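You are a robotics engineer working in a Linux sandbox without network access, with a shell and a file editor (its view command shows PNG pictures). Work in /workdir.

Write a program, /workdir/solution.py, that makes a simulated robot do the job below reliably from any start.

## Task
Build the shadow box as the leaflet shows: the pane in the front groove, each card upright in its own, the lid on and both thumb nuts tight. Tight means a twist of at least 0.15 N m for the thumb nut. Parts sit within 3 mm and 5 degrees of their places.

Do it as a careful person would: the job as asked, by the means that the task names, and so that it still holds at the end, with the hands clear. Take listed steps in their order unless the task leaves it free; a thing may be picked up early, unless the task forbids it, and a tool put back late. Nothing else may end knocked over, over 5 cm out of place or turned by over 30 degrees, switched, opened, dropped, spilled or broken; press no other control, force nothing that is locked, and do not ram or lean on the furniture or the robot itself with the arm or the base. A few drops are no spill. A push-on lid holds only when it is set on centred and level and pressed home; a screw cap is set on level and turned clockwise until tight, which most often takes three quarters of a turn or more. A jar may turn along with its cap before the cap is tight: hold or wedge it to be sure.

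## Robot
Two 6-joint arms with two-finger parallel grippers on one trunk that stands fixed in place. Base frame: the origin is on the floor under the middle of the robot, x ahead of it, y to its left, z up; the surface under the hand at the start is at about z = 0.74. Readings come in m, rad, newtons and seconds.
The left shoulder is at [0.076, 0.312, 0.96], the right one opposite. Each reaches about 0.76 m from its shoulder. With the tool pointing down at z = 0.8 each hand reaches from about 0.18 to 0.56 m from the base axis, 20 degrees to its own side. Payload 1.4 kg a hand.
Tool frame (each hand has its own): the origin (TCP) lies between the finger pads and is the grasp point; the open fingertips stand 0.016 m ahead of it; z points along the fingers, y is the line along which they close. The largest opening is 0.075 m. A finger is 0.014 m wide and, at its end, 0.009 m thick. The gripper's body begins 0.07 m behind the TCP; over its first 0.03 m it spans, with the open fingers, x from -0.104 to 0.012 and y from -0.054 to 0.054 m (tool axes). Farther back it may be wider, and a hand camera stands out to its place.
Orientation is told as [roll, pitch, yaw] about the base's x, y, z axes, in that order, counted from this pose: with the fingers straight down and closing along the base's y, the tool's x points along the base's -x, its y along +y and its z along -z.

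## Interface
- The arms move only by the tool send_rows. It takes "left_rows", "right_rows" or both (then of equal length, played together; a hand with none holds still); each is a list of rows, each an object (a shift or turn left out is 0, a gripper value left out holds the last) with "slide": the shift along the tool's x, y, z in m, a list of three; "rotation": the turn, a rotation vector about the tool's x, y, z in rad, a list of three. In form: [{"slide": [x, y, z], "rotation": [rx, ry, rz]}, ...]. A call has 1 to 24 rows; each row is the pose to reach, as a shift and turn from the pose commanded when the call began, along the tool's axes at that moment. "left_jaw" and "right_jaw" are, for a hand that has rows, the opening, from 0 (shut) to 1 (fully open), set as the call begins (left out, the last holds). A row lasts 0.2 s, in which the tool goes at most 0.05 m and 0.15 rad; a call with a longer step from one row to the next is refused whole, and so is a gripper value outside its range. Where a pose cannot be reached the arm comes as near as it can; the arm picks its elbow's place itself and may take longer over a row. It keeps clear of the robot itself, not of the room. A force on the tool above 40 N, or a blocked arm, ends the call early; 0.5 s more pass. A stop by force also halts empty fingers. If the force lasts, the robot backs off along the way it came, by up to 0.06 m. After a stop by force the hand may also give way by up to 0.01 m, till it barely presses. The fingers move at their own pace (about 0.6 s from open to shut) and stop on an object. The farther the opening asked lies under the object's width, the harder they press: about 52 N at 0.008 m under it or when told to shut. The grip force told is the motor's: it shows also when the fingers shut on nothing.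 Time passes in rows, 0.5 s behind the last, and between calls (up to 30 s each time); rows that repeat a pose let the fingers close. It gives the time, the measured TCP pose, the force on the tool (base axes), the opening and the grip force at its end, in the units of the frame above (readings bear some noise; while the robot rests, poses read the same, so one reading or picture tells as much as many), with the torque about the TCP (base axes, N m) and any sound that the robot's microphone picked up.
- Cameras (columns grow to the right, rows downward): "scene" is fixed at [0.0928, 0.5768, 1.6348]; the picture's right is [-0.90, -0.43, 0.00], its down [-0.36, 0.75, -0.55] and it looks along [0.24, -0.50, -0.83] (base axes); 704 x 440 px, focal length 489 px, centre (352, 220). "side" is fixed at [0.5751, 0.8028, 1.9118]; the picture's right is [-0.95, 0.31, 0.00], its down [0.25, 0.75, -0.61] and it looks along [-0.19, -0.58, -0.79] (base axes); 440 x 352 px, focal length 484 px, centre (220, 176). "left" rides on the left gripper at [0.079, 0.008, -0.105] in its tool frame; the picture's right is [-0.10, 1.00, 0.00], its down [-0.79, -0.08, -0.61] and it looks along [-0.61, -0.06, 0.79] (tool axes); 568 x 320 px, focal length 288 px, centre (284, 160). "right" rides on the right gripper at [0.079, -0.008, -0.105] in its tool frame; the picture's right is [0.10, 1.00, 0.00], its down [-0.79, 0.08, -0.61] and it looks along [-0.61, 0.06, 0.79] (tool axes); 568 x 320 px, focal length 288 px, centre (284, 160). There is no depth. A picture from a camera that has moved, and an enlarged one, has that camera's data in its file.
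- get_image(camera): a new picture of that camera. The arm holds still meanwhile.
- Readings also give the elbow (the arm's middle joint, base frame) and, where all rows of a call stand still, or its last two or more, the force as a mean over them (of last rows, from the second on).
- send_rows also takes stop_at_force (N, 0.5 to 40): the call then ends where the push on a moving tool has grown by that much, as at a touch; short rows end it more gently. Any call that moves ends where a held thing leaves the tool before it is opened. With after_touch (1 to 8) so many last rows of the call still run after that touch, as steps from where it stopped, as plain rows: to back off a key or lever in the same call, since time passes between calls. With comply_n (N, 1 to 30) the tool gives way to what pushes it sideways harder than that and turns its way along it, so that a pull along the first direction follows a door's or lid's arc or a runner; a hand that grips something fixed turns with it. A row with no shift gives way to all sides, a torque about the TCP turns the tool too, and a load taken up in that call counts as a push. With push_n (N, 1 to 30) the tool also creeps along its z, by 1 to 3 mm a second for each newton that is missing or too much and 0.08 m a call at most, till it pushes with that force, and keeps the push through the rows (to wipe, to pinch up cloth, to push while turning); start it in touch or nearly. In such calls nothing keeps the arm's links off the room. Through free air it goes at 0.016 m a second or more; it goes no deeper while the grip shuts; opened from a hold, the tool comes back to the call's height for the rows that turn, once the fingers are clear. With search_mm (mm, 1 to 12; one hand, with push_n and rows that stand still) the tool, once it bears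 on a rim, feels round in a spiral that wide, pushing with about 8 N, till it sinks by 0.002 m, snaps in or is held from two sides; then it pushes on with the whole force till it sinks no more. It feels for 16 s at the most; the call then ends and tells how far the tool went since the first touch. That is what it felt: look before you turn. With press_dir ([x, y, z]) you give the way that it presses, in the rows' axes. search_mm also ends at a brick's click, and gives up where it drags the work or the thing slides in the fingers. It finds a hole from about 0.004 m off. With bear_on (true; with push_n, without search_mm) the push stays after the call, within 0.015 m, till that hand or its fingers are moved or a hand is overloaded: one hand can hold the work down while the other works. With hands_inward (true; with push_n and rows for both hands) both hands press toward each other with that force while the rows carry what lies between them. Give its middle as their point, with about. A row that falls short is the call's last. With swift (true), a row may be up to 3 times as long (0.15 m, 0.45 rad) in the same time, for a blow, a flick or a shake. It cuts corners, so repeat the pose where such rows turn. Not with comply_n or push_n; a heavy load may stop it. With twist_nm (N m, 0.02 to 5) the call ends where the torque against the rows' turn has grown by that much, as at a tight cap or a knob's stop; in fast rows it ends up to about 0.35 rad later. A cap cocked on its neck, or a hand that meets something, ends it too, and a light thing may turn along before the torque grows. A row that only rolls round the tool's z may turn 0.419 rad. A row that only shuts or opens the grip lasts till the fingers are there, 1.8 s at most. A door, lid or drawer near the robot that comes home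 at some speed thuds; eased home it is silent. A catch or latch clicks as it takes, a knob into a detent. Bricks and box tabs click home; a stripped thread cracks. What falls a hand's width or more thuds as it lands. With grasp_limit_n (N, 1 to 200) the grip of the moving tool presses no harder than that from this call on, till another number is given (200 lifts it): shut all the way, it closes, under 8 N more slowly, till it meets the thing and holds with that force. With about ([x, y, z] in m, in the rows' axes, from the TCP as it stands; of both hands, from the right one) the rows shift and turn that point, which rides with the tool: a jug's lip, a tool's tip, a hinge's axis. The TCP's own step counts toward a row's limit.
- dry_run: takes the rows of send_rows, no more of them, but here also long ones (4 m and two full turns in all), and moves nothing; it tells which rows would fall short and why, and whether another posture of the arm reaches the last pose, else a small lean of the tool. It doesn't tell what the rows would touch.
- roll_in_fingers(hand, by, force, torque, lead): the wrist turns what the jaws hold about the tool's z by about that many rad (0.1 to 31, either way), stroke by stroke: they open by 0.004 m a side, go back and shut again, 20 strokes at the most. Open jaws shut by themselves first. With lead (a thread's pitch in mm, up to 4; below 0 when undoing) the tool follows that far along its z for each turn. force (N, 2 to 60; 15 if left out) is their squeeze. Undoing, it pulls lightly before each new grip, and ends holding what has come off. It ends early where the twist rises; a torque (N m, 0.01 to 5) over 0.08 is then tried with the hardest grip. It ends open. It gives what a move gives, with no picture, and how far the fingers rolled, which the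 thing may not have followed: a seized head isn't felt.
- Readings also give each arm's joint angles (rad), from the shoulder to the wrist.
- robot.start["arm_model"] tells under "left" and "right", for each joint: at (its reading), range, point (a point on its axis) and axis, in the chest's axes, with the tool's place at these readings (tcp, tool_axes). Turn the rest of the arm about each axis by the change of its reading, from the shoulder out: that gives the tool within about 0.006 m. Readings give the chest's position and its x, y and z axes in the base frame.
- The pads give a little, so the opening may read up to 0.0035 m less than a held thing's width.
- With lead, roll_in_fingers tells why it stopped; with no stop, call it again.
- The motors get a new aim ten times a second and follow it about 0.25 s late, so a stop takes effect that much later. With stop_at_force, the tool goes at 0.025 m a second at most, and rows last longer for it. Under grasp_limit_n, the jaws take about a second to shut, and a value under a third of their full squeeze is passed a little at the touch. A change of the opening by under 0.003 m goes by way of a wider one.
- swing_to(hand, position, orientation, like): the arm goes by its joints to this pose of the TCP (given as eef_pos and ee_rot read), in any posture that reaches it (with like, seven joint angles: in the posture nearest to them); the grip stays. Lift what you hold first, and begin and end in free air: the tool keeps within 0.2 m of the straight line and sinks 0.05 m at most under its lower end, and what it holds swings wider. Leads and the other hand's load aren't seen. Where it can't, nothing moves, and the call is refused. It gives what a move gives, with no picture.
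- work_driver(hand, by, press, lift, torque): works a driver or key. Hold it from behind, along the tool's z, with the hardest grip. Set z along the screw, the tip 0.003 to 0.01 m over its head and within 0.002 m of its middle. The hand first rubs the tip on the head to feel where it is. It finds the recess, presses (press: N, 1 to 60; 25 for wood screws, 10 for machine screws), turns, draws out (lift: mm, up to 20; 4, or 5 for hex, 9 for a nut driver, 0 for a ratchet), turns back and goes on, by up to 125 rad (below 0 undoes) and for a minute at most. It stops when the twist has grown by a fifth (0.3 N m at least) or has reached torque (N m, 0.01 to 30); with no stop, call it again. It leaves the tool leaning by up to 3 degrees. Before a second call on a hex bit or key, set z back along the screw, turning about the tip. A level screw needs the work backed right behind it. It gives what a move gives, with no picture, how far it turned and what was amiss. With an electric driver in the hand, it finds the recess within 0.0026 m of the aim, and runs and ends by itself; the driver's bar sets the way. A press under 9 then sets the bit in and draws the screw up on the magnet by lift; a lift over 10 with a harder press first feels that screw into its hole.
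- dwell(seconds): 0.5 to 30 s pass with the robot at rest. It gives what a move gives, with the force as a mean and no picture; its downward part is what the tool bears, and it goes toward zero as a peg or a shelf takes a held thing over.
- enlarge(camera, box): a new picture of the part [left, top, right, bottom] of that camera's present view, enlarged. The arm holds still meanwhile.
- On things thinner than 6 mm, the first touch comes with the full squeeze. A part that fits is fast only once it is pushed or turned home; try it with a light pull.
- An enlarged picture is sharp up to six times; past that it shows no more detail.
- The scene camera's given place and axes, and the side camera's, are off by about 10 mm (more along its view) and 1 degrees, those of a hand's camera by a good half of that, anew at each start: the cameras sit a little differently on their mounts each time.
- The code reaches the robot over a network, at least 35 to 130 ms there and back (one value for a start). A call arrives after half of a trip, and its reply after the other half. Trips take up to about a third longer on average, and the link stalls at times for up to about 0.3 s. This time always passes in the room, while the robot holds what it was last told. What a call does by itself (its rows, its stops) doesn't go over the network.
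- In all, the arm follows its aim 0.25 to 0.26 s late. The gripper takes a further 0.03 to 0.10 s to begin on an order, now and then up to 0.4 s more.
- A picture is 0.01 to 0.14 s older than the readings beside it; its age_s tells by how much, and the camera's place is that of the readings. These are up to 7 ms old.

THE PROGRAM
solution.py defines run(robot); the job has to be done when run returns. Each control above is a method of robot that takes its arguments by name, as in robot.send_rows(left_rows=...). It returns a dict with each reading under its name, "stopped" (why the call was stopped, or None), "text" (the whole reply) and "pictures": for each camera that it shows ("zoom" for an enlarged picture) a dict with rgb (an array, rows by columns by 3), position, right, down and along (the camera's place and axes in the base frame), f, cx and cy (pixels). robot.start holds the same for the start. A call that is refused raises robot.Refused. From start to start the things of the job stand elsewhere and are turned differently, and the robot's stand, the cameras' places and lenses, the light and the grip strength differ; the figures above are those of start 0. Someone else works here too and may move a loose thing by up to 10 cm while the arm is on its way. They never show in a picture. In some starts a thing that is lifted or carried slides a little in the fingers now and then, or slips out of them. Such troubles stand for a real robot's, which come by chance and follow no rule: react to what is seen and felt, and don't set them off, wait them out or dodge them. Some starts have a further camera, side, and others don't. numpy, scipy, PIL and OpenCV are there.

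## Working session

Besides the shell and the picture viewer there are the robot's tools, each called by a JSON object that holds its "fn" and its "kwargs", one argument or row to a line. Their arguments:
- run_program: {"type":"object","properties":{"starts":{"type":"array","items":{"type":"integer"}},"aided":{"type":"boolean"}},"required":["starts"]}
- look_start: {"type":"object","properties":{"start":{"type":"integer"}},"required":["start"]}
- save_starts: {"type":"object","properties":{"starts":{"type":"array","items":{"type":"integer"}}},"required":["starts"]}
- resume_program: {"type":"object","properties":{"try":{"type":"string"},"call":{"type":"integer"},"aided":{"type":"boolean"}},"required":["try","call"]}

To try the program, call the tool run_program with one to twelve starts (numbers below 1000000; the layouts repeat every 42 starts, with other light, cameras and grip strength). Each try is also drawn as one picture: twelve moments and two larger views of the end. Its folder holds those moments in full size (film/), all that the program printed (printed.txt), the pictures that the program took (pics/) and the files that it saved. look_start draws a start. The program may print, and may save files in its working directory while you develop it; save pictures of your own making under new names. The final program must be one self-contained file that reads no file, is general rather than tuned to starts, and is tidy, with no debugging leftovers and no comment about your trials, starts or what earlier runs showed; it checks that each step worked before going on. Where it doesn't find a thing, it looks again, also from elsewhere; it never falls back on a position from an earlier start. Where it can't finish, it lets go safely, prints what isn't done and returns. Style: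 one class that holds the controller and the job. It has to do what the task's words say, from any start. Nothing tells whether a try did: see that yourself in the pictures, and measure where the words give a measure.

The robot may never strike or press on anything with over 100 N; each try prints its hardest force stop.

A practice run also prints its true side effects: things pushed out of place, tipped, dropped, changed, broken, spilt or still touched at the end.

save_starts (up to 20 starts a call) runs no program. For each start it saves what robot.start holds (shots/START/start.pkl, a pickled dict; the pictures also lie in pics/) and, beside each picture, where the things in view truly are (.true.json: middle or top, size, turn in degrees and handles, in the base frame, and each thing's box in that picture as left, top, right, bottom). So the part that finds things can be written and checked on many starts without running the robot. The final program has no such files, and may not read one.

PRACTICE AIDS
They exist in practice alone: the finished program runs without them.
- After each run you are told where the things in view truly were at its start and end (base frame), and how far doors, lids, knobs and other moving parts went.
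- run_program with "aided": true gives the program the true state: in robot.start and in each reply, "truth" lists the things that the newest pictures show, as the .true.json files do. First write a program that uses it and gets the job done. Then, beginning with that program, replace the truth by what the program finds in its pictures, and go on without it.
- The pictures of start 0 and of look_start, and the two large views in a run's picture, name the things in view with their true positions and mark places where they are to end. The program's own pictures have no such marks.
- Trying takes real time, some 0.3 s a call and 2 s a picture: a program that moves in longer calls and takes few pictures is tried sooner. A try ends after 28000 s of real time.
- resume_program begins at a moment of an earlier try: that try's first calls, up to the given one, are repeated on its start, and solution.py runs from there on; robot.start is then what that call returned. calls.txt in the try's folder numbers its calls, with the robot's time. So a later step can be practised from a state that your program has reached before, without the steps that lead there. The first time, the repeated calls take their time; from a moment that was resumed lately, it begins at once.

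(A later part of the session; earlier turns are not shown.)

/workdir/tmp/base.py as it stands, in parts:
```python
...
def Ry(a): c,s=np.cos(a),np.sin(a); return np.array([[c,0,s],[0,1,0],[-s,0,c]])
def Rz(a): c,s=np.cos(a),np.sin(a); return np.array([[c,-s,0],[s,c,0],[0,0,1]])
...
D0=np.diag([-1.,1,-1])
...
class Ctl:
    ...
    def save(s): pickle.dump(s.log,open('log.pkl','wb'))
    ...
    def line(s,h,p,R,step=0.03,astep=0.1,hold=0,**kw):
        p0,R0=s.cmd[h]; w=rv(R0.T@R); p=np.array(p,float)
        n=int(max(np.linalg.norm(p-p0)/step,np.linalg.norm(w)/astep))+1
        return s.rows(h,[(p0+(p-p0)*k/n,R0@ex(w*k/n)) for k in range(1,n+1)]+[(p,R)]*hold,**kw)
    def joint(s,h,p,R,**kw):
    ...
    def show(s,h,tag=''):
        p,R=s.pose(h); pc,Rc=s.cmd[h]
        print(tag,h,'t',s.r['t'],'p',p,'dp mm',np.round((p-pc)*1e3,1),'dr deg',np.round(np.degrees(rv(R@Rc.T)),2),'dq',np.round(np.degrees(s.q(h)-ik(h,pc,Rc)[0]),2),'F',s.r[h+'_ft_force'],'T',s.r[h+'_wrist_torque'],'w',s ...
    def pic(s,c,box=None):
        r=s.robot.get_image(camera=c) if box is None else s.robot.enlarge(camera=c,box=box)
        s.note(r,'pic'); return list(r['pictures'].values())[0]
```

```bash
cd /workdir; head -c 5000 runs/004_start0/printed.txt; ls runs/004_start0/pics
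```

```text
<class 'list'>
 left t 1.6 p [0.2507 0.3498 0.9992] dp mm [ 0.7 -0.2 -0.8] dr deg [ 0.    0.11 -0.52] dq [ 0.14  0.21  0.05 -0.12  0.13 -0.26] F [0.7, 0.6, 0.1] T [0.03, -0.02, -0.05] w 0.075 0.0
t: 1.6
left_eef_pos: [0.2507, 0.3498, 0.9992]
left_ee_rot: [0.0, 0.002, -0.009]
left_ft_force: [0.7, 0.6, 0.1]
left_wrist_torque: [0.03, -0.02, -0.05]
left_grip_width: 0.075
left_finger_force: 0.0
left_joint angles: [-0.208, -0.119, 0.0, 1.862, 1.401, 1.573, -0.215]
left_elbow: [0.0484, 0.2981, 1.2212]
right_eef_pos: [0.2581, -0.0892, 1.0234]
right_ee_rot: [0.007, 0.0, 0.004]
right_ft_force: [0.0, 0.4, 0.1]
right_wrist_torque: [0.03, 0.0, 0.03]
right_grip_width: 0.0749
right_finger_force: 0.1
right_joint angles: [0.714, 0.197, 0.0, 1.435, 1.504, 1.566, 0.71]
right_elbow: [0.1158, -0.2511, 1.2194]
left joints allow a turn about the tool's z of: [1.92, -2.443]
chest position: [-0.0001, -0.0001, 0.9598]
chest axes: [[1.0, 0.0, 0.0], [0.0, 1.0, 0.0], [0.0, 0.0, 1.0]]
dict_keys(['stopped', 'text', 't', 'left_eef_pos', 'left_ee_rot', 'left_ft_force', 'left_wrist_torque', 'left_grip_width', 'left_finger_force', 'left_joint angles', 'left_elbow', 'right_eef_pos', 'right_ee_rot', 'right_ft_force', 'right_wrist_torque', 'right_grip_width', 'right_finger_force', 'right_joint angles', 'right_elbow', "left joints allow a turn about the tool's z of", 'chest position', 'chest axes', 'truth', 'pictures']) []
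 right t 4.1 p [ 0.2485 -0.3498  1.0008] dp mm [-1.5  0.2  0.8] dr deg [-0.17  0.17 -0.17] dq [ 0.14 -0.19  0.05  0.28  0.18  0.37] F [-0.1, 0.5, -1.1] T [-0.03, 0.0, -0.01] w 0.0749 0.1
unreachable -0.11870498558951237
 left t 6.0 p [0.3585 0.2099 1.0201] dp mm [ -1.5 159.9  20.1] dr deg [-0.37 -0.56  7.22] dq [-21.63 -21.68  28.44  -7.43  -0.1  -14.47] F [-2.6, -0.3, -1.3] T [0.0, 0.0, -0.04] w 0.075 0.0
dwell left t 7.8 p [0.3586 0.2099 1.0201] dp mm [ -1.4 159.9  20.1] dr deg [-0.37 -0.56  7.22] dq [-21.63 -21.68  28.44  -7.43  -0.1  -14.47] F [-1.6, -0.2, -0.7] T [-0.02, -0.02, -0.02] w 0.075 0.0
dwell left t 9.4 p [0.3587 0.2099 1.0202] dp mm [ -1.3 159.9  20.2] dr deg [-0.37 -0.56  7.22] dq [-21.63 -21.68  28.44  -7.43  -0.1  -14.47] F [-2.2, -0.3, -0.8] T [-0.02, -0.03, -0.05] w 0.075 0.2
dwell left t 11.0 p [0.3587 0.2099 1.0202] dp mm [ -1.3 159.9  20.2] dr deg [-0.37 -0.56  7.22] dq [-21.63 -21.68  28.44  -7.43  -0.1  -14.47] F [-2.3, 0.4, -0.3] T [-0.02, -0.01, 0.0] w 0.075 0.1
ax0 1 left t 11.9 p [0.3595 0.2096 1.0202] dp mm [ -1.5 159.6  20.2] dr deg [-0.37 -0.56  7.22] dq [-21.55 -21.88  28.83  -7.55  -0.1  -14.39] F [-1.9, 0.7, -0.8] T [0.04, -0.01, -0.03] w 0.075 0.0
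ax0 2 left t 12.7 p [0.3603 0.2091 1.0193] dp mm [ -1.7 159.1  19.3] dr deg [-0.34 -0.45  7.1 ] dq [-21.47 -21.81  29.11  -7.79  -0.1  -14.31] F [-1.4, 0.9, -1.3] T [-0.01, 0.01, -0.03] w 0.075 0.0
ax0 3 left t 13.6 p [0.3613 0.2093 1.0199] dp mm [ -1.7 159.3  19.9] dr deg [-0.34 -0.45  7.22] dq [-21.39 -21.92  29.34  -7.92  -0.1  -14.23] F [-2.2, 0.5, -1.8] T [-0.01, 0.03, -0.02] w 0.075 0.1
ax0 4 left t 14.4 p [0.3621 0.2083 1.0198] dp mm [ -1.9 158.3  19.8] dr deg [-0.37 -0.56  7.22] dq [-21.25 -22.08  29.65  -8.06  -0.1  -14.03] F [-2.9, 1.1, -1.6] T [0.01, -0.01, -0.06] w 0.075 0.1
ax0 6 left t 15.3 p [0.3637 0.2088 1.0187] dp mm [ -2.3 158.8  18.7] dr deg [-0.29 -0.46  7.39] dq [-21.26 -22.38  30.47  -8.58  -0.1  -13.87] F [-2.9, 0.2, -0.5] T [-0.01, -0.03, -0.01] w 0.075 0.1
ax0 4 left t 16.1 p [0.3631 0.2087 1.0185] dp mm [ -0.9 158.7  18.5] dr deg [-0.23 -0.24  7.28] dq [-21.31 -21.68  29.48  -8.17  -0.1  -14.03] F [2.1, -0.6, 0.4] T [-0.01, 0.02, -0.01] w 0.075 0.1
ax0 3 left t 17.0 p [0.3613 0.209  1.0183] dp mm [ -1.7 159.   18.3] dr deg [-0.17 -0.2   7.28] dq [-21.39 -21.63  29.34  -7.92  -0.1  -14.11] F [3.2, -0.1, 1.1] T [-0.04, 0.01, -0.02] w 0.075 0.0
ax0 2 left t 17.9 p [0.3596 0.2094 1.0184] dp mm [ -2.4 159.4  18.4] dr deg [-0.14 -0.08  7.28] dq [-21.47 -21.7   29.17  -7.67  -0.1  -14.19] F [2.9, -1.8, 1.5] T [0.0, 0.03, 0.02] w 0.075 0.0
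ax0 1 left t 18.7 p [0.3596 0.2095 1.0183] dp mm [ -1.4 159.5  18.3] dr deg [-0.14 -0.08  7.28] dq [-21.55 -21.37  28.6   -7.44  -0.1  -14.27] F [2.3, -1.0, 1.1] T [-0.01, 0.02, -0.04] w 0.075 0.2
ax0 0 left t 19.6 p [0.3579 0.2087 1.019 ] dp mm [ -2.1 158.7  19. ] dr deg [-0.17 -0.2   7.28] dq [-21.46 -21.33  28.44  -7.2   -0.1  -14.18] F [1.8, -0.3, 2.0] T [-0.01, 0.03, -0.04] w 0.075 0.0
ax0 -2 left t 20.4 p [0.3566 0.2085 1.0186] dp mm [ -1.4 158.5  18.6] dr deg [-0.14 -0.08  7.28] dq [-21.51 -21.1   27.99  -6.98  -0.1  -14.23] F [3.3, -0.5, 1.7] T [-0.05, 0.01, -0.01] w 0.075 0.0
ax0 -4 left t 21.3 p [0.3542 0.2083 1.0185] dp mm [ -1.8 158.3  18.5] dr deg [-0.14 -0.08  7.16] dq [-21.61 -21.01  27.53  -6.61  -0.1  -14.28] F [4.0, -0.3, 0.7] T [0.03, -0.03, -0.01] w 0.075 0.1
ax0 0 left t 22.3 p [0.3579 0.2086 1.0189] dp mm [ -2.1 158.6  18.9] dr deg [-0.26 -0.35  7.39] dq [-21.46 -21.68  28.79  -7.49  -0.1  -14.07] F [-2.7, 0.7, -1.5] T [-0.03, -0.01, -0.04] w 0.075 0.0
ax1 1 left t 23.1 p000_left.json
000_left.png
000_right.json
000_right.png
000_scene.json
000_scene.png
000_side.json
000_side.png
005_left.json
005_left.png
056_left.json
056_left.png
058_left.json
058_left.png
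059_scene.json
059_scene.png
```

```bash
cd /workdir; python3 - <<'E'
import pickle
L=pickle.load(open('runs/004_start0/log.pkl','rb'))
print(L[3]['text']); print([ (k,v) for k,v in L[3].items() if k not in('text','truth','cmd')][:30])
from PIL import Image
W=Image.new('RGB',(568*2,640))
for i,n in enumerate(['005','056','058']): W.paste(Image.open(f'runs/004_start0/pics/{n}_left.png'),(568*(i%2),320*(i//2)))
W.resize((1704,960),Image.LANCZOS).save('tmp/a.png')
E
```

```text
t: 6.0
left_eef_pos: [0.3585, 0.2099, 1.0201]
left_ee_rot: [-0.004, -0.011, -0.174]
left_ft_force: [-2.6, -0.3, -1.3]
left_wrist_torque: [0.0, 0.0, -0.04]
left_grip_width: 0.075
left_finger_force: 0.0
left_joint angles: [0.278, 0.333, 0.0, 1.272, 1.525, 1.569, 0.103]
left_elbow: [0.1628, 0.2706, 1.2088]
left hand out of reach, approached as far as the arm can: row 6 (row 6: joint 4 at its end (1 is at the shoulder); short by 0.012 m and 0.017 rad)
right_eef_pos: [0.2486, -0.3497, 1.0008]
right_ee_rot: [-0.003, 0.003, -0.003]
right_ft_force: [0.8, 0.4, 0.0]
right_wrist_torque: [-0.02, 0.0, 0.01]
right_grip_width: 0.0749
right_finger_force: 0.1
right_joint angles: [-0.208, -0.126, 0.0, 1.862, 1.408, 1.574, -0.204]
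right_elbow: [0.0462, -0.2947, 1.2227]
left joints allow a turn about the tool's z of: [2.269, -1.92]
chest position: [-0.0001, -0.0001, 0.9598]
chest axes: [[1.0, 0.0, 0.0], [0.0, 1.0, 0.0], [0.0, 0.0, 1.0]]
[('stopped', None), ('t', 6.0), ('left_eef_pos', [0.3585, 0.2099, 1.0201]), ('left_ee_rot', [-0.004, -0.011, -0.174]), ('left_ft_force', [-2.6, -0.3, -1.3]), ('left_wrist_torque', [0.0, 0.0, -0.04]), ('left_grip_width', 0.075), ('left_finger_force', 0.0), ('left_joint angles', [0.278, 0.333, 0.0, 1.272, 1.525, 1.569, 0.103]), ('left_elbow', [0.1628, 0.2706, 1.2088]), ('left hand out of reach, approached as far as the arm can', 'row 6 (row 6: joint 4 at its end (1 is at the shoulder); short by 0.012 m and 0.017 rad)'), ('right_eef_pos', [0.2486, -0.3497, 1.0008]), ('right_ee_rot', [-0.003, 0.003, -0.003]), ('right_ft_force', [0.8, 0.4, 0.0]), ('right_wrist_torque', [-0.02, 0.0, 0.01]), ('right_grip_width', 0.0749), ('right_finger_force', 0.1), ('right_joint angles', [-0.208, -0.126, 0.0, 1.862, 1.408, 1.574, -0.204]), ('right_elbow', [0.0462, -0.2947, 1.2227]), ("left joints allow a turn about the tool's z of", [2.269, -1.92]), ('chest position', [-0.0001, -0.0001, 0.9598]), ('chest axes', [[1.0, 0.0, 0.0], [0.0, 1.0, 0.0], [0.0, 0.0, 1.0]]), ('tag', 'rows'), ('pics', {})]
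```

View /workdir/tmp/a.png

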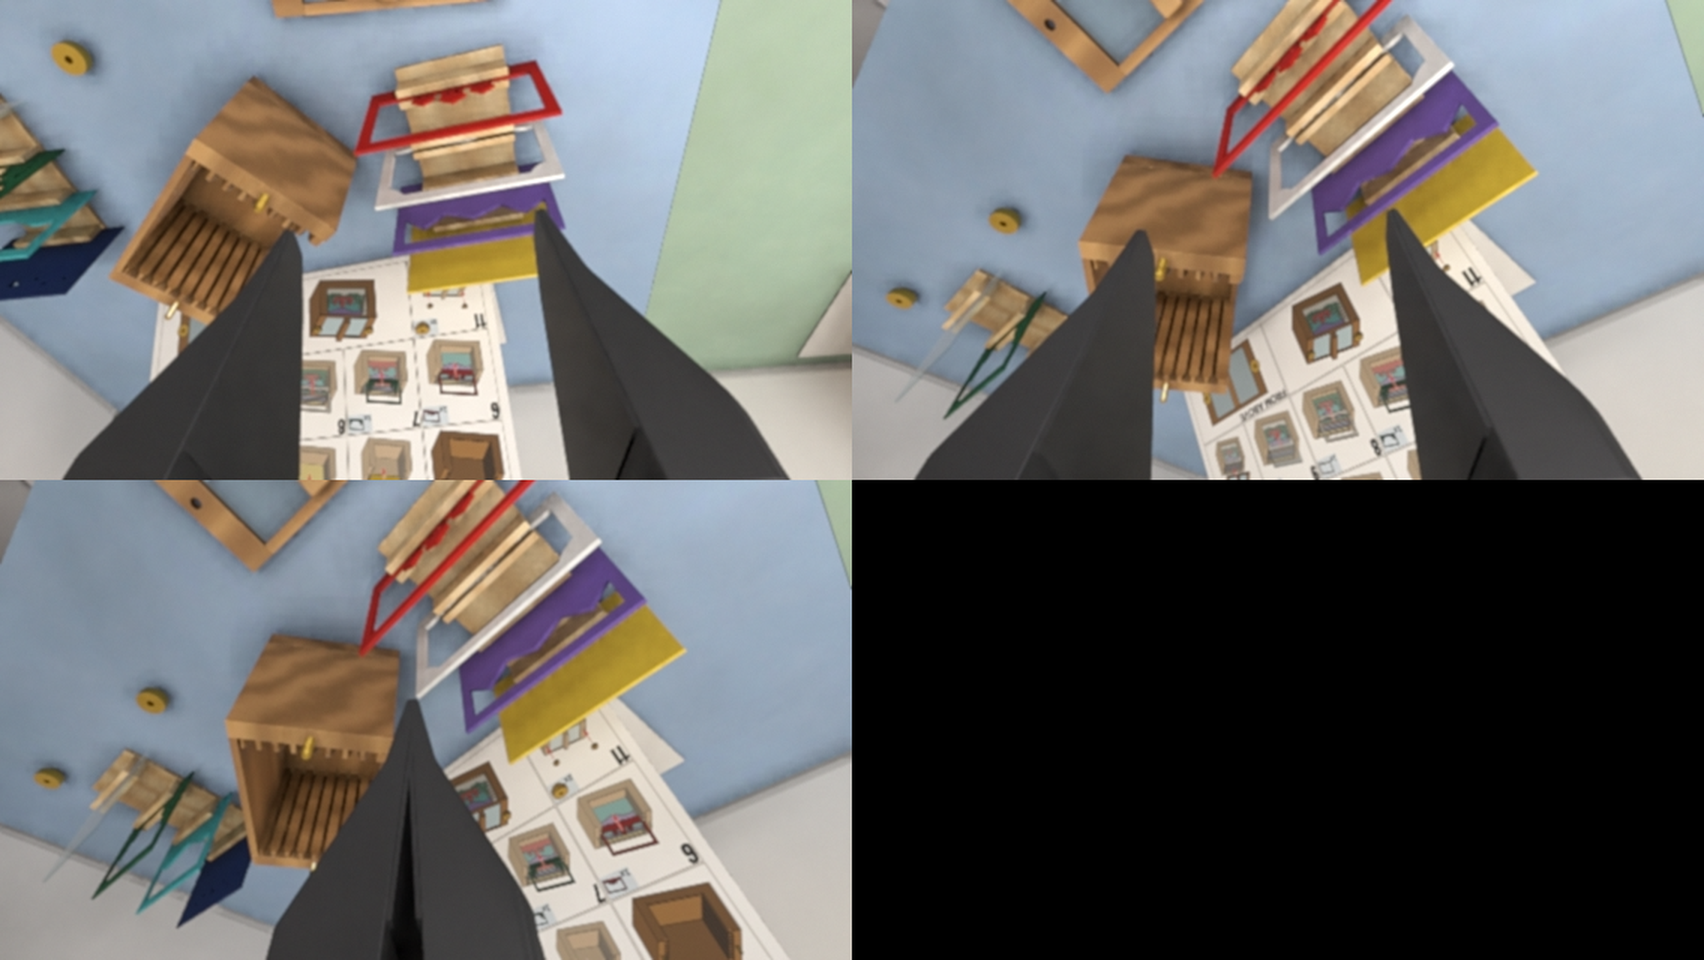

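```bash
cd /workdir; cat >> tmp/base.py <<'E'
import cv2
def mosaic(c,cam,name,k=3,rows=(0,1),cols=None):
    base=c.pic(cam); H,W=base['rgb'].shape[:2]
    out=cv2.resize(base['rgb'],None,fx=k,fy=k,interpolation=cv2.INTER_CUBIC)
    for i in rows:
        for j in (cols or range(k)):
            z=c.pic(cam,[W*j/k,H*i/k,W*(j+1)/k,H*(i+1)/k]); m=base['f']*k/z['f']
            A=np.array([[m,0,base['cx']*k-m*z['cx']+(m-1)/2],[0,m,base['cy']*k-m*z['cy']+(m-1)/2]])
            w=cv2.warpAffine(z['rgb'],A,(W*k,H*k),flags=cv2.INTER_CUBIC,borderMode=cv2.BORDER_REPLICATE); mk=cv2.warpAffine(np.full((H,W),255,np.uint8),A,(W*k,H*k))>100
            out[mk]=w[mk]
    cv2.imwrite(name+'.png',out[:,:,::-1]); d={a:b for a,b in base.items() if a!='rgb'}
    d.update(f=base['f']*k,cx=base['cx']*k,cy=base['cy']*k,r={a:b for a,b in c.r.items() if a!='pictures'}); pickle.dump(d,open(name+'.pkl','wb'))
E
cat tmp/base.py > solution.py; cat >> solution.py <<'E'
def run(robot):
    c=Ctl(robot)
    c.line('left',[0.25,0.42,1.0],D0)
    h='right'
    c.joint(h,[0.31,-0.064,0.97],D0); c.show(h); mosaic(c,h,'v0')
    c.joint(h,[0.326,-0.02,0.93],Rz(1.57)@D0); c.show(h); mosaic(c,h,'v1')
    c.joint(h,[0.326,-0.03,0.93],Rz(1.57)@D0@Ry(0.3)); c.show(h); mosaic(c,h,'v2')
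    c.joint(h,[0.33,-0.25,0.95],D0); 
    c.joint(h,[0.38,-0.22,0.88],D0); c.show(h); mosaic(c,h,'v3')
    c.joint(h,[0.48,-0.20,0.89],Rz(1.57-0.16)@D0); c.show(h); mosaic(c,h,'v4')
    c.joint(h,[0.25,-0.35,0.98],D0); 
    h='left'
    c.joint(h,[0.36,0.2,0.92],D0); c.show(h); mosaic(c,h,'v5')
    c.joint(h,[0.32,0.17,0.9],Rz(-1.57)@D0); c.show(h); mosaic(c,h,'v6')
    c.joint(h,[0.5,0.1,0.9],Rz(-1.57)@D0); c.show(h); mosaic(c,h,'v7')
    c.joint(h,[0.36,-0.06,0.95],Rz(-1.)@D0@Ry(-0.2)); c.show(h); mosaic(c,h,'v8')
    c.line(h,*c.cmd[h],jaw=0);  mosaic(c,h,'v9',rows=(1,2),cols=(1,))
    c.save()
E
```

```text
(no output)
```

{"fn": "run_program", "kwargs": {
  "starts": [19],
  "aided": true
}}

```text
start 19: the program ran to its end; ended at 40 s after 79 calls; force stops 0; side effects: none; picture: runs/005_start19/film.png
truly, at the start (base frame, m): box frame middle [0.326, -0.064, 0.808], turned 90.0 degrees; front pane middle [0.443, -0.244, 0.796], turned -99.0 degrees; snow card middle [0.503, 0.139, 0.796], turned -97.0 degrees; fir card middle [0.491, -0.251, 0.796], turned -99.0 degrees; village card middle [0.455, 0.145, 0.796], turned -97.0 degrees; hill card middle [0.538, -0.259, 0.796], turned -99.0 degrees; mountain card middle [0.55, 0.133, 0.796], turned -97.0 degrees; sky card middle [0.585, -0.267, 0.796], turned -99.0 degrees; backing card middle [0.598, 0.128, 0.796], turned -97.0 degrees; frame lid middle [0.32, 0.207, 0.753], turned -95.0 degrees; thumb nut middle [0.349, -0.209, 0.747], turned 47.0 degrees; thumb nut middle [0.329, -0.299, 0.747], turned 85.0 degrees; ribbon reel middle [0.335, 0.505, 0.749], turned -80.0 degrees; card holder middle [0.514, -0.255, 0.754], turned -99.0 degrees; red mailer right inner wall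 middle [0.343, 0.635, 0.741], turned to -0.0 degrees (shut 90.0, open 0.0); red mailer right wall top middle [0.343, 0.665, 0.741], turned to -0.0 degrees (shut 90.0, open 0.0)
truly, at the end (base frame, m): box frame middle [0.326, -0.064, 0.808], turned 90.0 degrees; front pane middle [0.443, -0.244, 0.796], turned -99.0 degrees; snow card middle [0.503, 0.139, 0.796], turned -97.0 degrees; fir card middle [0.491, -0.251, 0.796], turned -99.0 degrees; village card middle [0.455, 0.145, 0.796], turned -97.0 degrees; hill card middle [0.538, -0.259, 0.796], turned -99.0 degrees; mountain card middle [0.55, 0.133, 0.796], turned -97.0 degrees; sky card middle [0.585, -0.267, 0.796], turned -99.0 degrees; backing card middle [0.598, 0.128, 0.796], turned -97.0 degrees; frame lid middle [0.32, 0.207, 0.753], turned -95.0 degrees; thumb nut middle [0.349, -0.209, 0.747], turned 47.0 degrees; thumb nut middle [0.329, -0.299, 0.747], turned 85.0 degrees; card holder middle [0.527, 0.136, 0.754], turned -97.0 degrees; card holder middle [0.514, -0.255, 0.754], turned -99.0 degrees; shadow box leaflet middle [0.747, -0.004, 0.873], turned -86.0 degrees
truly, parts that move: red mailer right inner wall turns from 90 (shut) to 0 (open) degrees: -0 at the start, -0 to -0 on the way, -0 at the end; red mailer right wall top turns from 90 (shut) to 0 (open) degrees: -0 at the start, -0 to -0 on the way, -0 at the end
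 right t 2.2 p [ 0.3059 -0.0648  0.97  ] dp mm [-4.1 -0.8  0. ] dr deg [-0.17  0.23  0.4 ] dq [ 0.32 -0.49  0.77  0.03  0.01 -0.08] F [-3.3, -2.7, -1.5] T [-0.01, 0.03, 0.01] w 0.0749 0.0
 right t 6.7 p [ 0.3258 -0.0208  0.9316] dp mm [-0.2 -0.8  1.6] dr deg [ 0.    0.23 -0.57] dq [-0.13  0.05 -0.29  0.49 -0.1   0.44] F [-1.9, -2.2, -0.7] T [0.05, 0.0, -0.01] w 0.0749 0.1
unreachable -0.07484537728081087
 right t 9.2 p [ 0.326  -0.0278  0.9304] dp mm [-0.   2.2  0.4] dr deg [4.41 0.23 0.17] dq [-0.74 -3.83  4.8  -4.69 -2.51 -1.52] F [-1.7, -3.3, -0.8] T [0.01, 0.0, 0.0] w 0.0749 0.1
 right t 14.9 p [ 0.3794 -0.214   0.8661] dp mm [ -0.6   6.  -13.9] dr deg [3.78 0.   0.11] dq [-0.71  0.46  2.76 -4.06 -3.71 -0.82] F [-2.6, -0.7, 0.4] T [-0.01, 0.03, 0.02] w 0.0749 0.0
 right t 19.1 p [ 0.4802 -0.1958  0.8764] dp mm [  0.2   4.2 -13.6] dr deg [ 4.08 -0.27 -0.5 ] dq [-0.98 -0.91  4.   -4.73 -3.88 -0.4 ] F [-4.2, -1.0, 0.0] T [0.04, -0.04, -0.04] w 0.0749 0.0
 left t 25.4 p [0.3598 0.2006 0.9219] dp mm [-0.2  0.6  1.9] dr deg [-0.17  0.4  -0.17] dq [-0.22  0.17 -0.58  0.78 -0.27 -0.4 ] F [-2.2, 1.1, -0.1] T [0.01, 0.0, -0.05] w 0.0749 0.0
 left t 29.9 p [0.3197 0.1706 0.8996] dp mm [-0.3  0.6 -0.4] dr deg [-0.    0.4   0.46] dq [-0.21  0.2  -0.23  0.35 -0.22  0.25] F [0.0, 0.1, -0.2] T [-0.01, -0.02, 0.04] w 0.0749 0.1
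unreachable -0.10508554946204396
 left t 33.4 p [0.5189 0.087  0.9042] dp mm [ 18.9 -13.    4.2] dr deg [-3.88 -6.48  0.39] dq [  0.21  -7.51  13.49 -13.64  -0.1    0.56] F [-6.3, 3.4, -2.8] T [-0.26, -0.45, -0.01] w 0.0749 0.0
 left t 36.7 p [ 0.3541 -0.0588  0.953 ] dp mm [-5.9  1.2  3. ] dr deg [ 0.21 -0.   -0.21] dq [ 0.48 -1.64  2.21 -0.51  0.19  0.34] F [2.4, -2.9, 1.6] T [0.05, -0.02, -0.05] w 0.0749 0.1
```

```bash
cd /workdir; ls runs/005*
```

```text
calls.txt
film
film.png
log.pkl
pics
printed.txt
solution.py
v0.pkl
v0.png
v1.pkl
v1.png
v2.pkl
v2.png
v3.pkl
v3.png
v4.pkl
v4.png
v5.pkl
v5.png
v6.pkl
v6.png
v7.pkl
v7.png
v8.pkl
v8.png
v9.pkl
v9.png
```

View /workdir/runs/005_start19/v0.png

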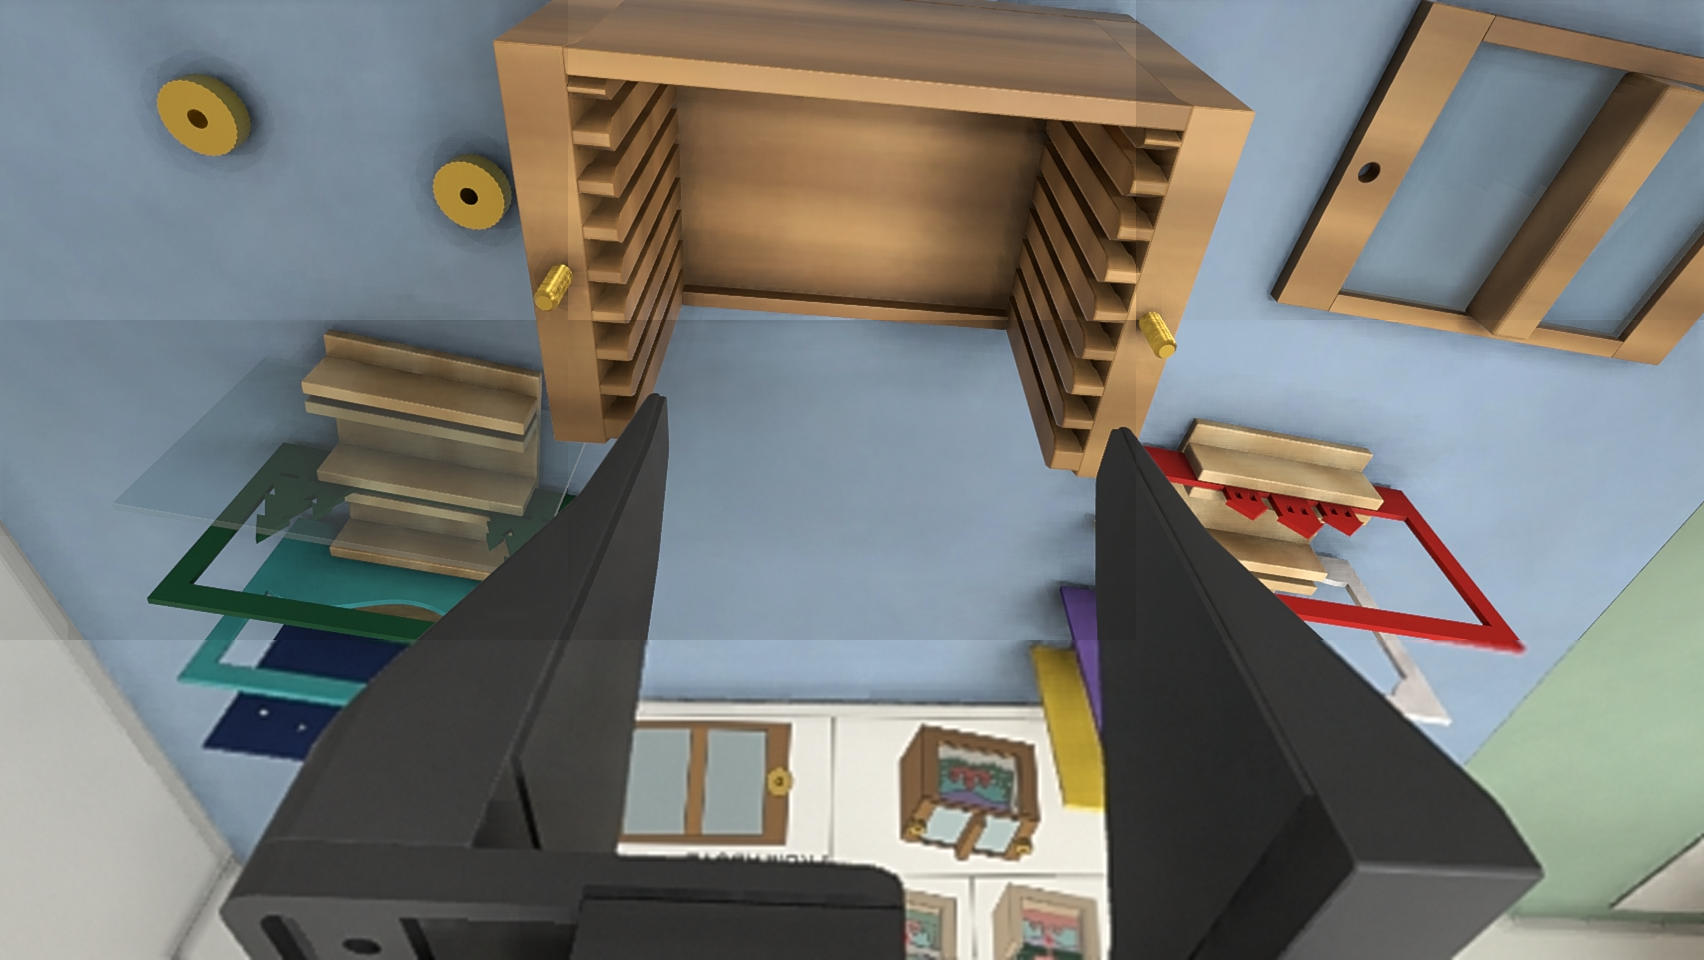

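View /workdir/runs/005_start19/v1.png

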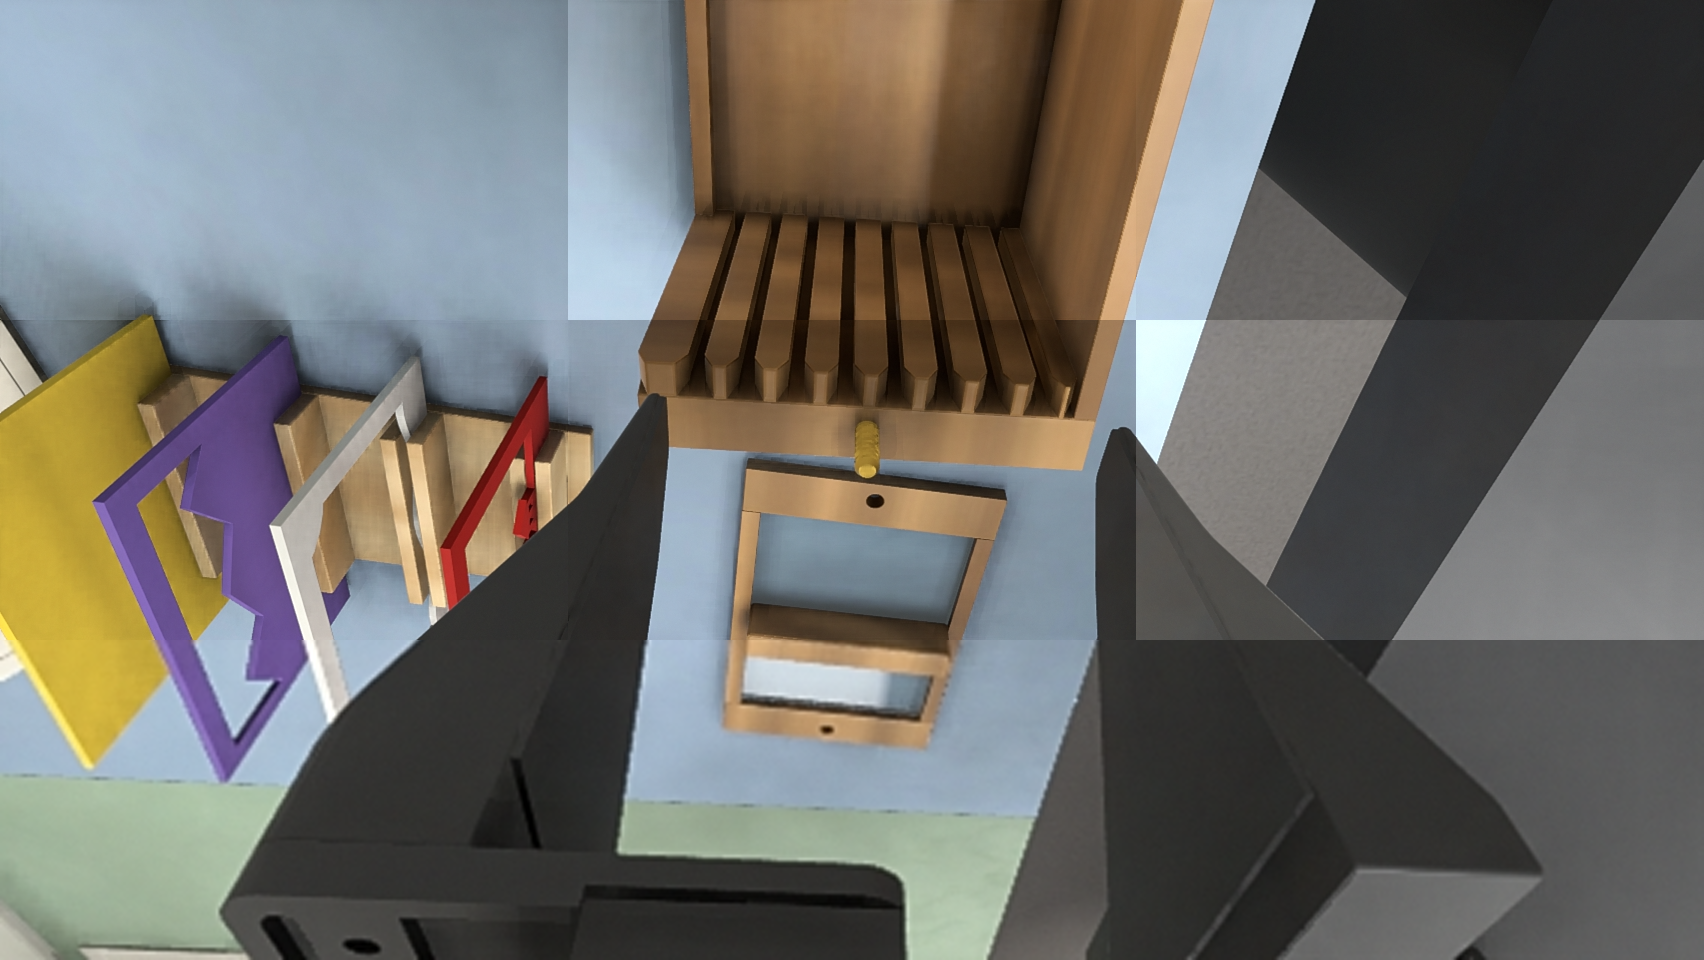

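View /workdir/runs/005_start19/v4.png

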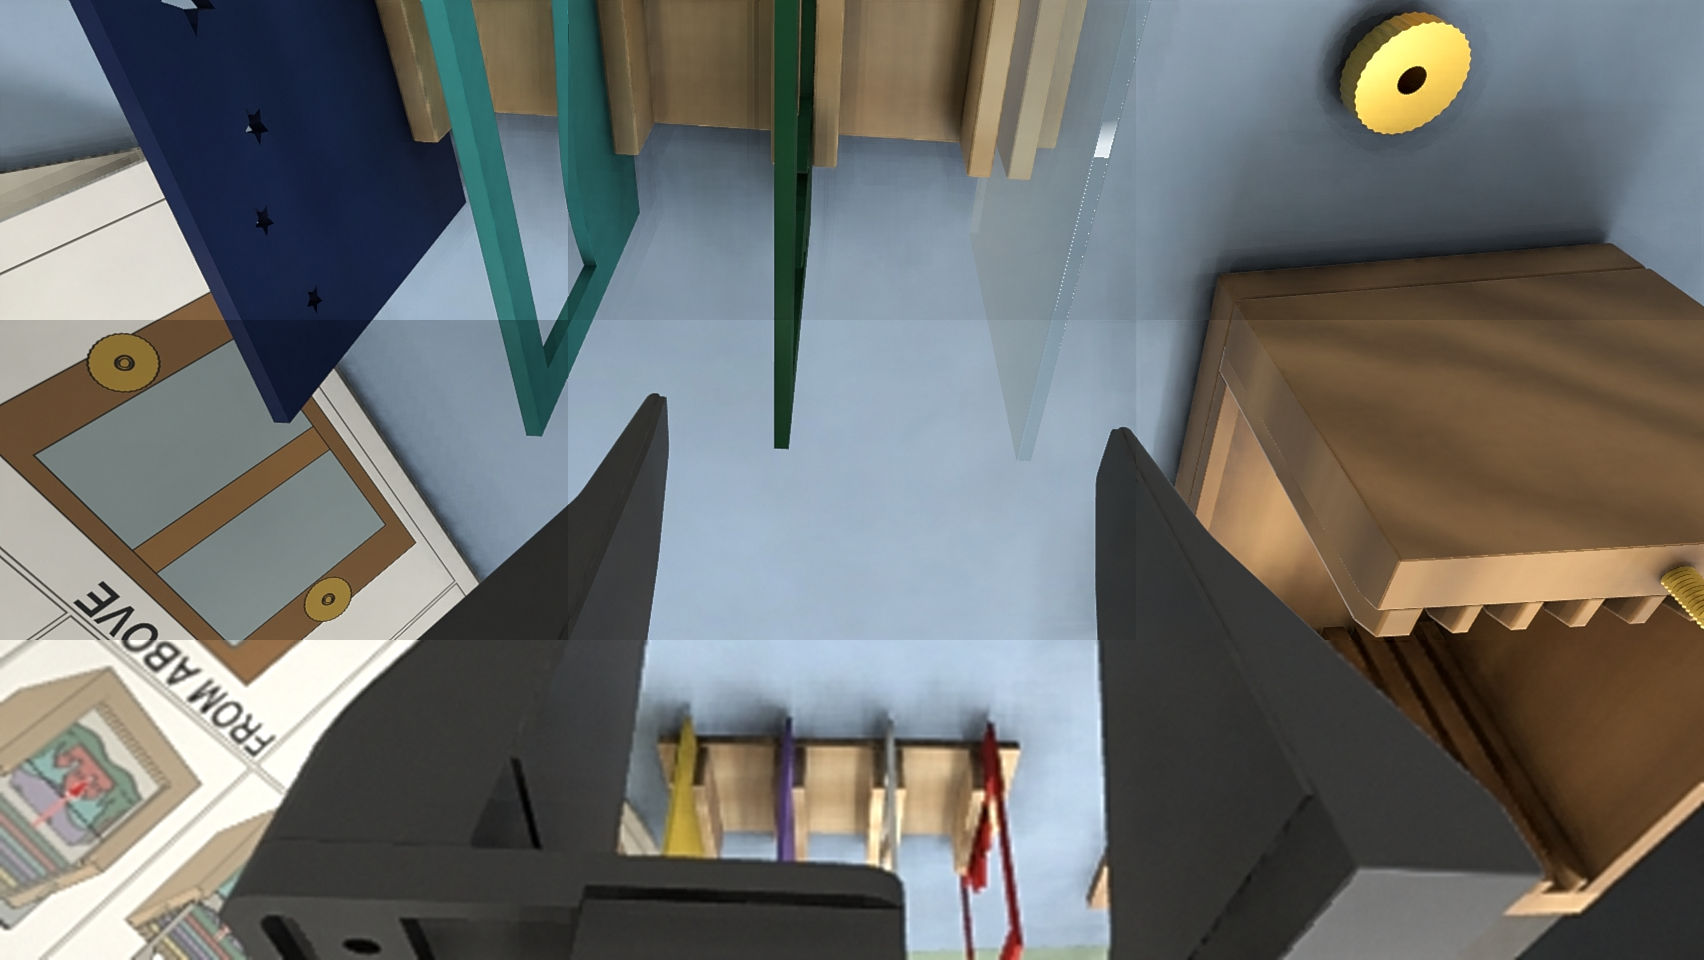

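View /workdir/runs/005_start19/v5.png

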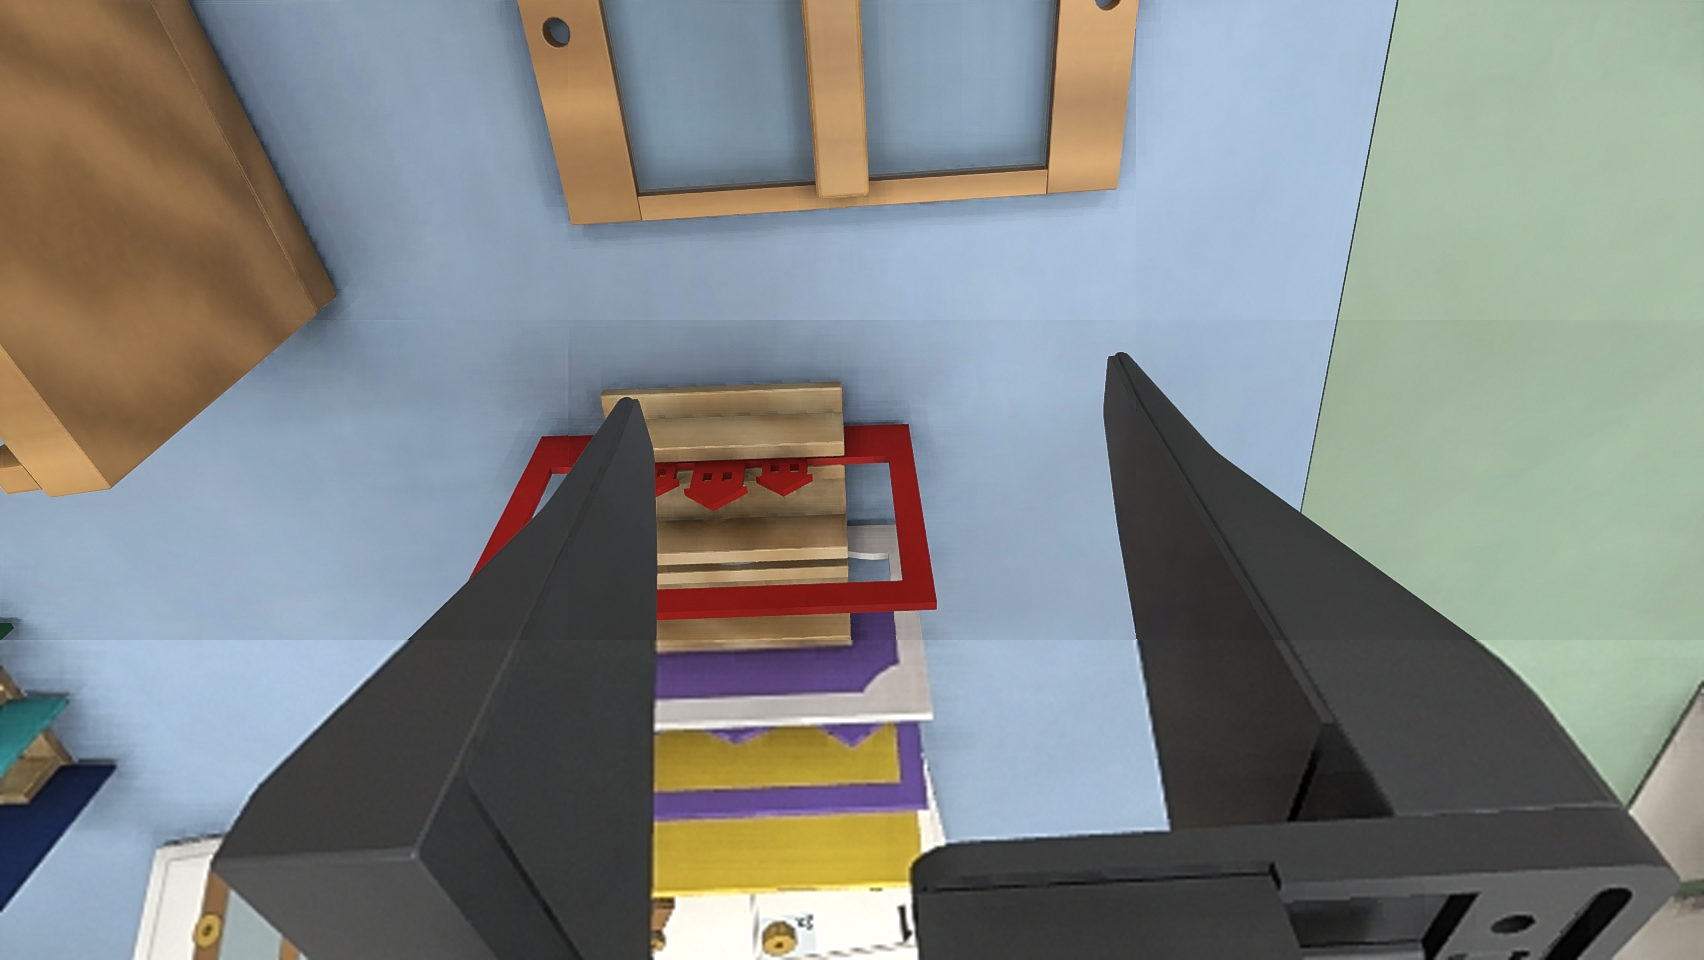

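```bash
cd /workdir; python3 - <<'E'
import cv2
a=cv2.imread('runs/005_start19/v1.png')[180:500,610:1130]; a=cv2.resize(a,None,fx=3,fy=3,interpolation=cv2.INTER_CUBIC); cv2.imwrite('tmp/a.png',a)
a=cv2.imread('runs/005_start19/v0.png')[0:500,470:1280]; a=cv2.resize(a,None,fx=2,fy=2,interpolation=cv2.INTER_CUBIC); cv2.imwrite('tmp/b.png',a)
E
```

```text
(no output)
```

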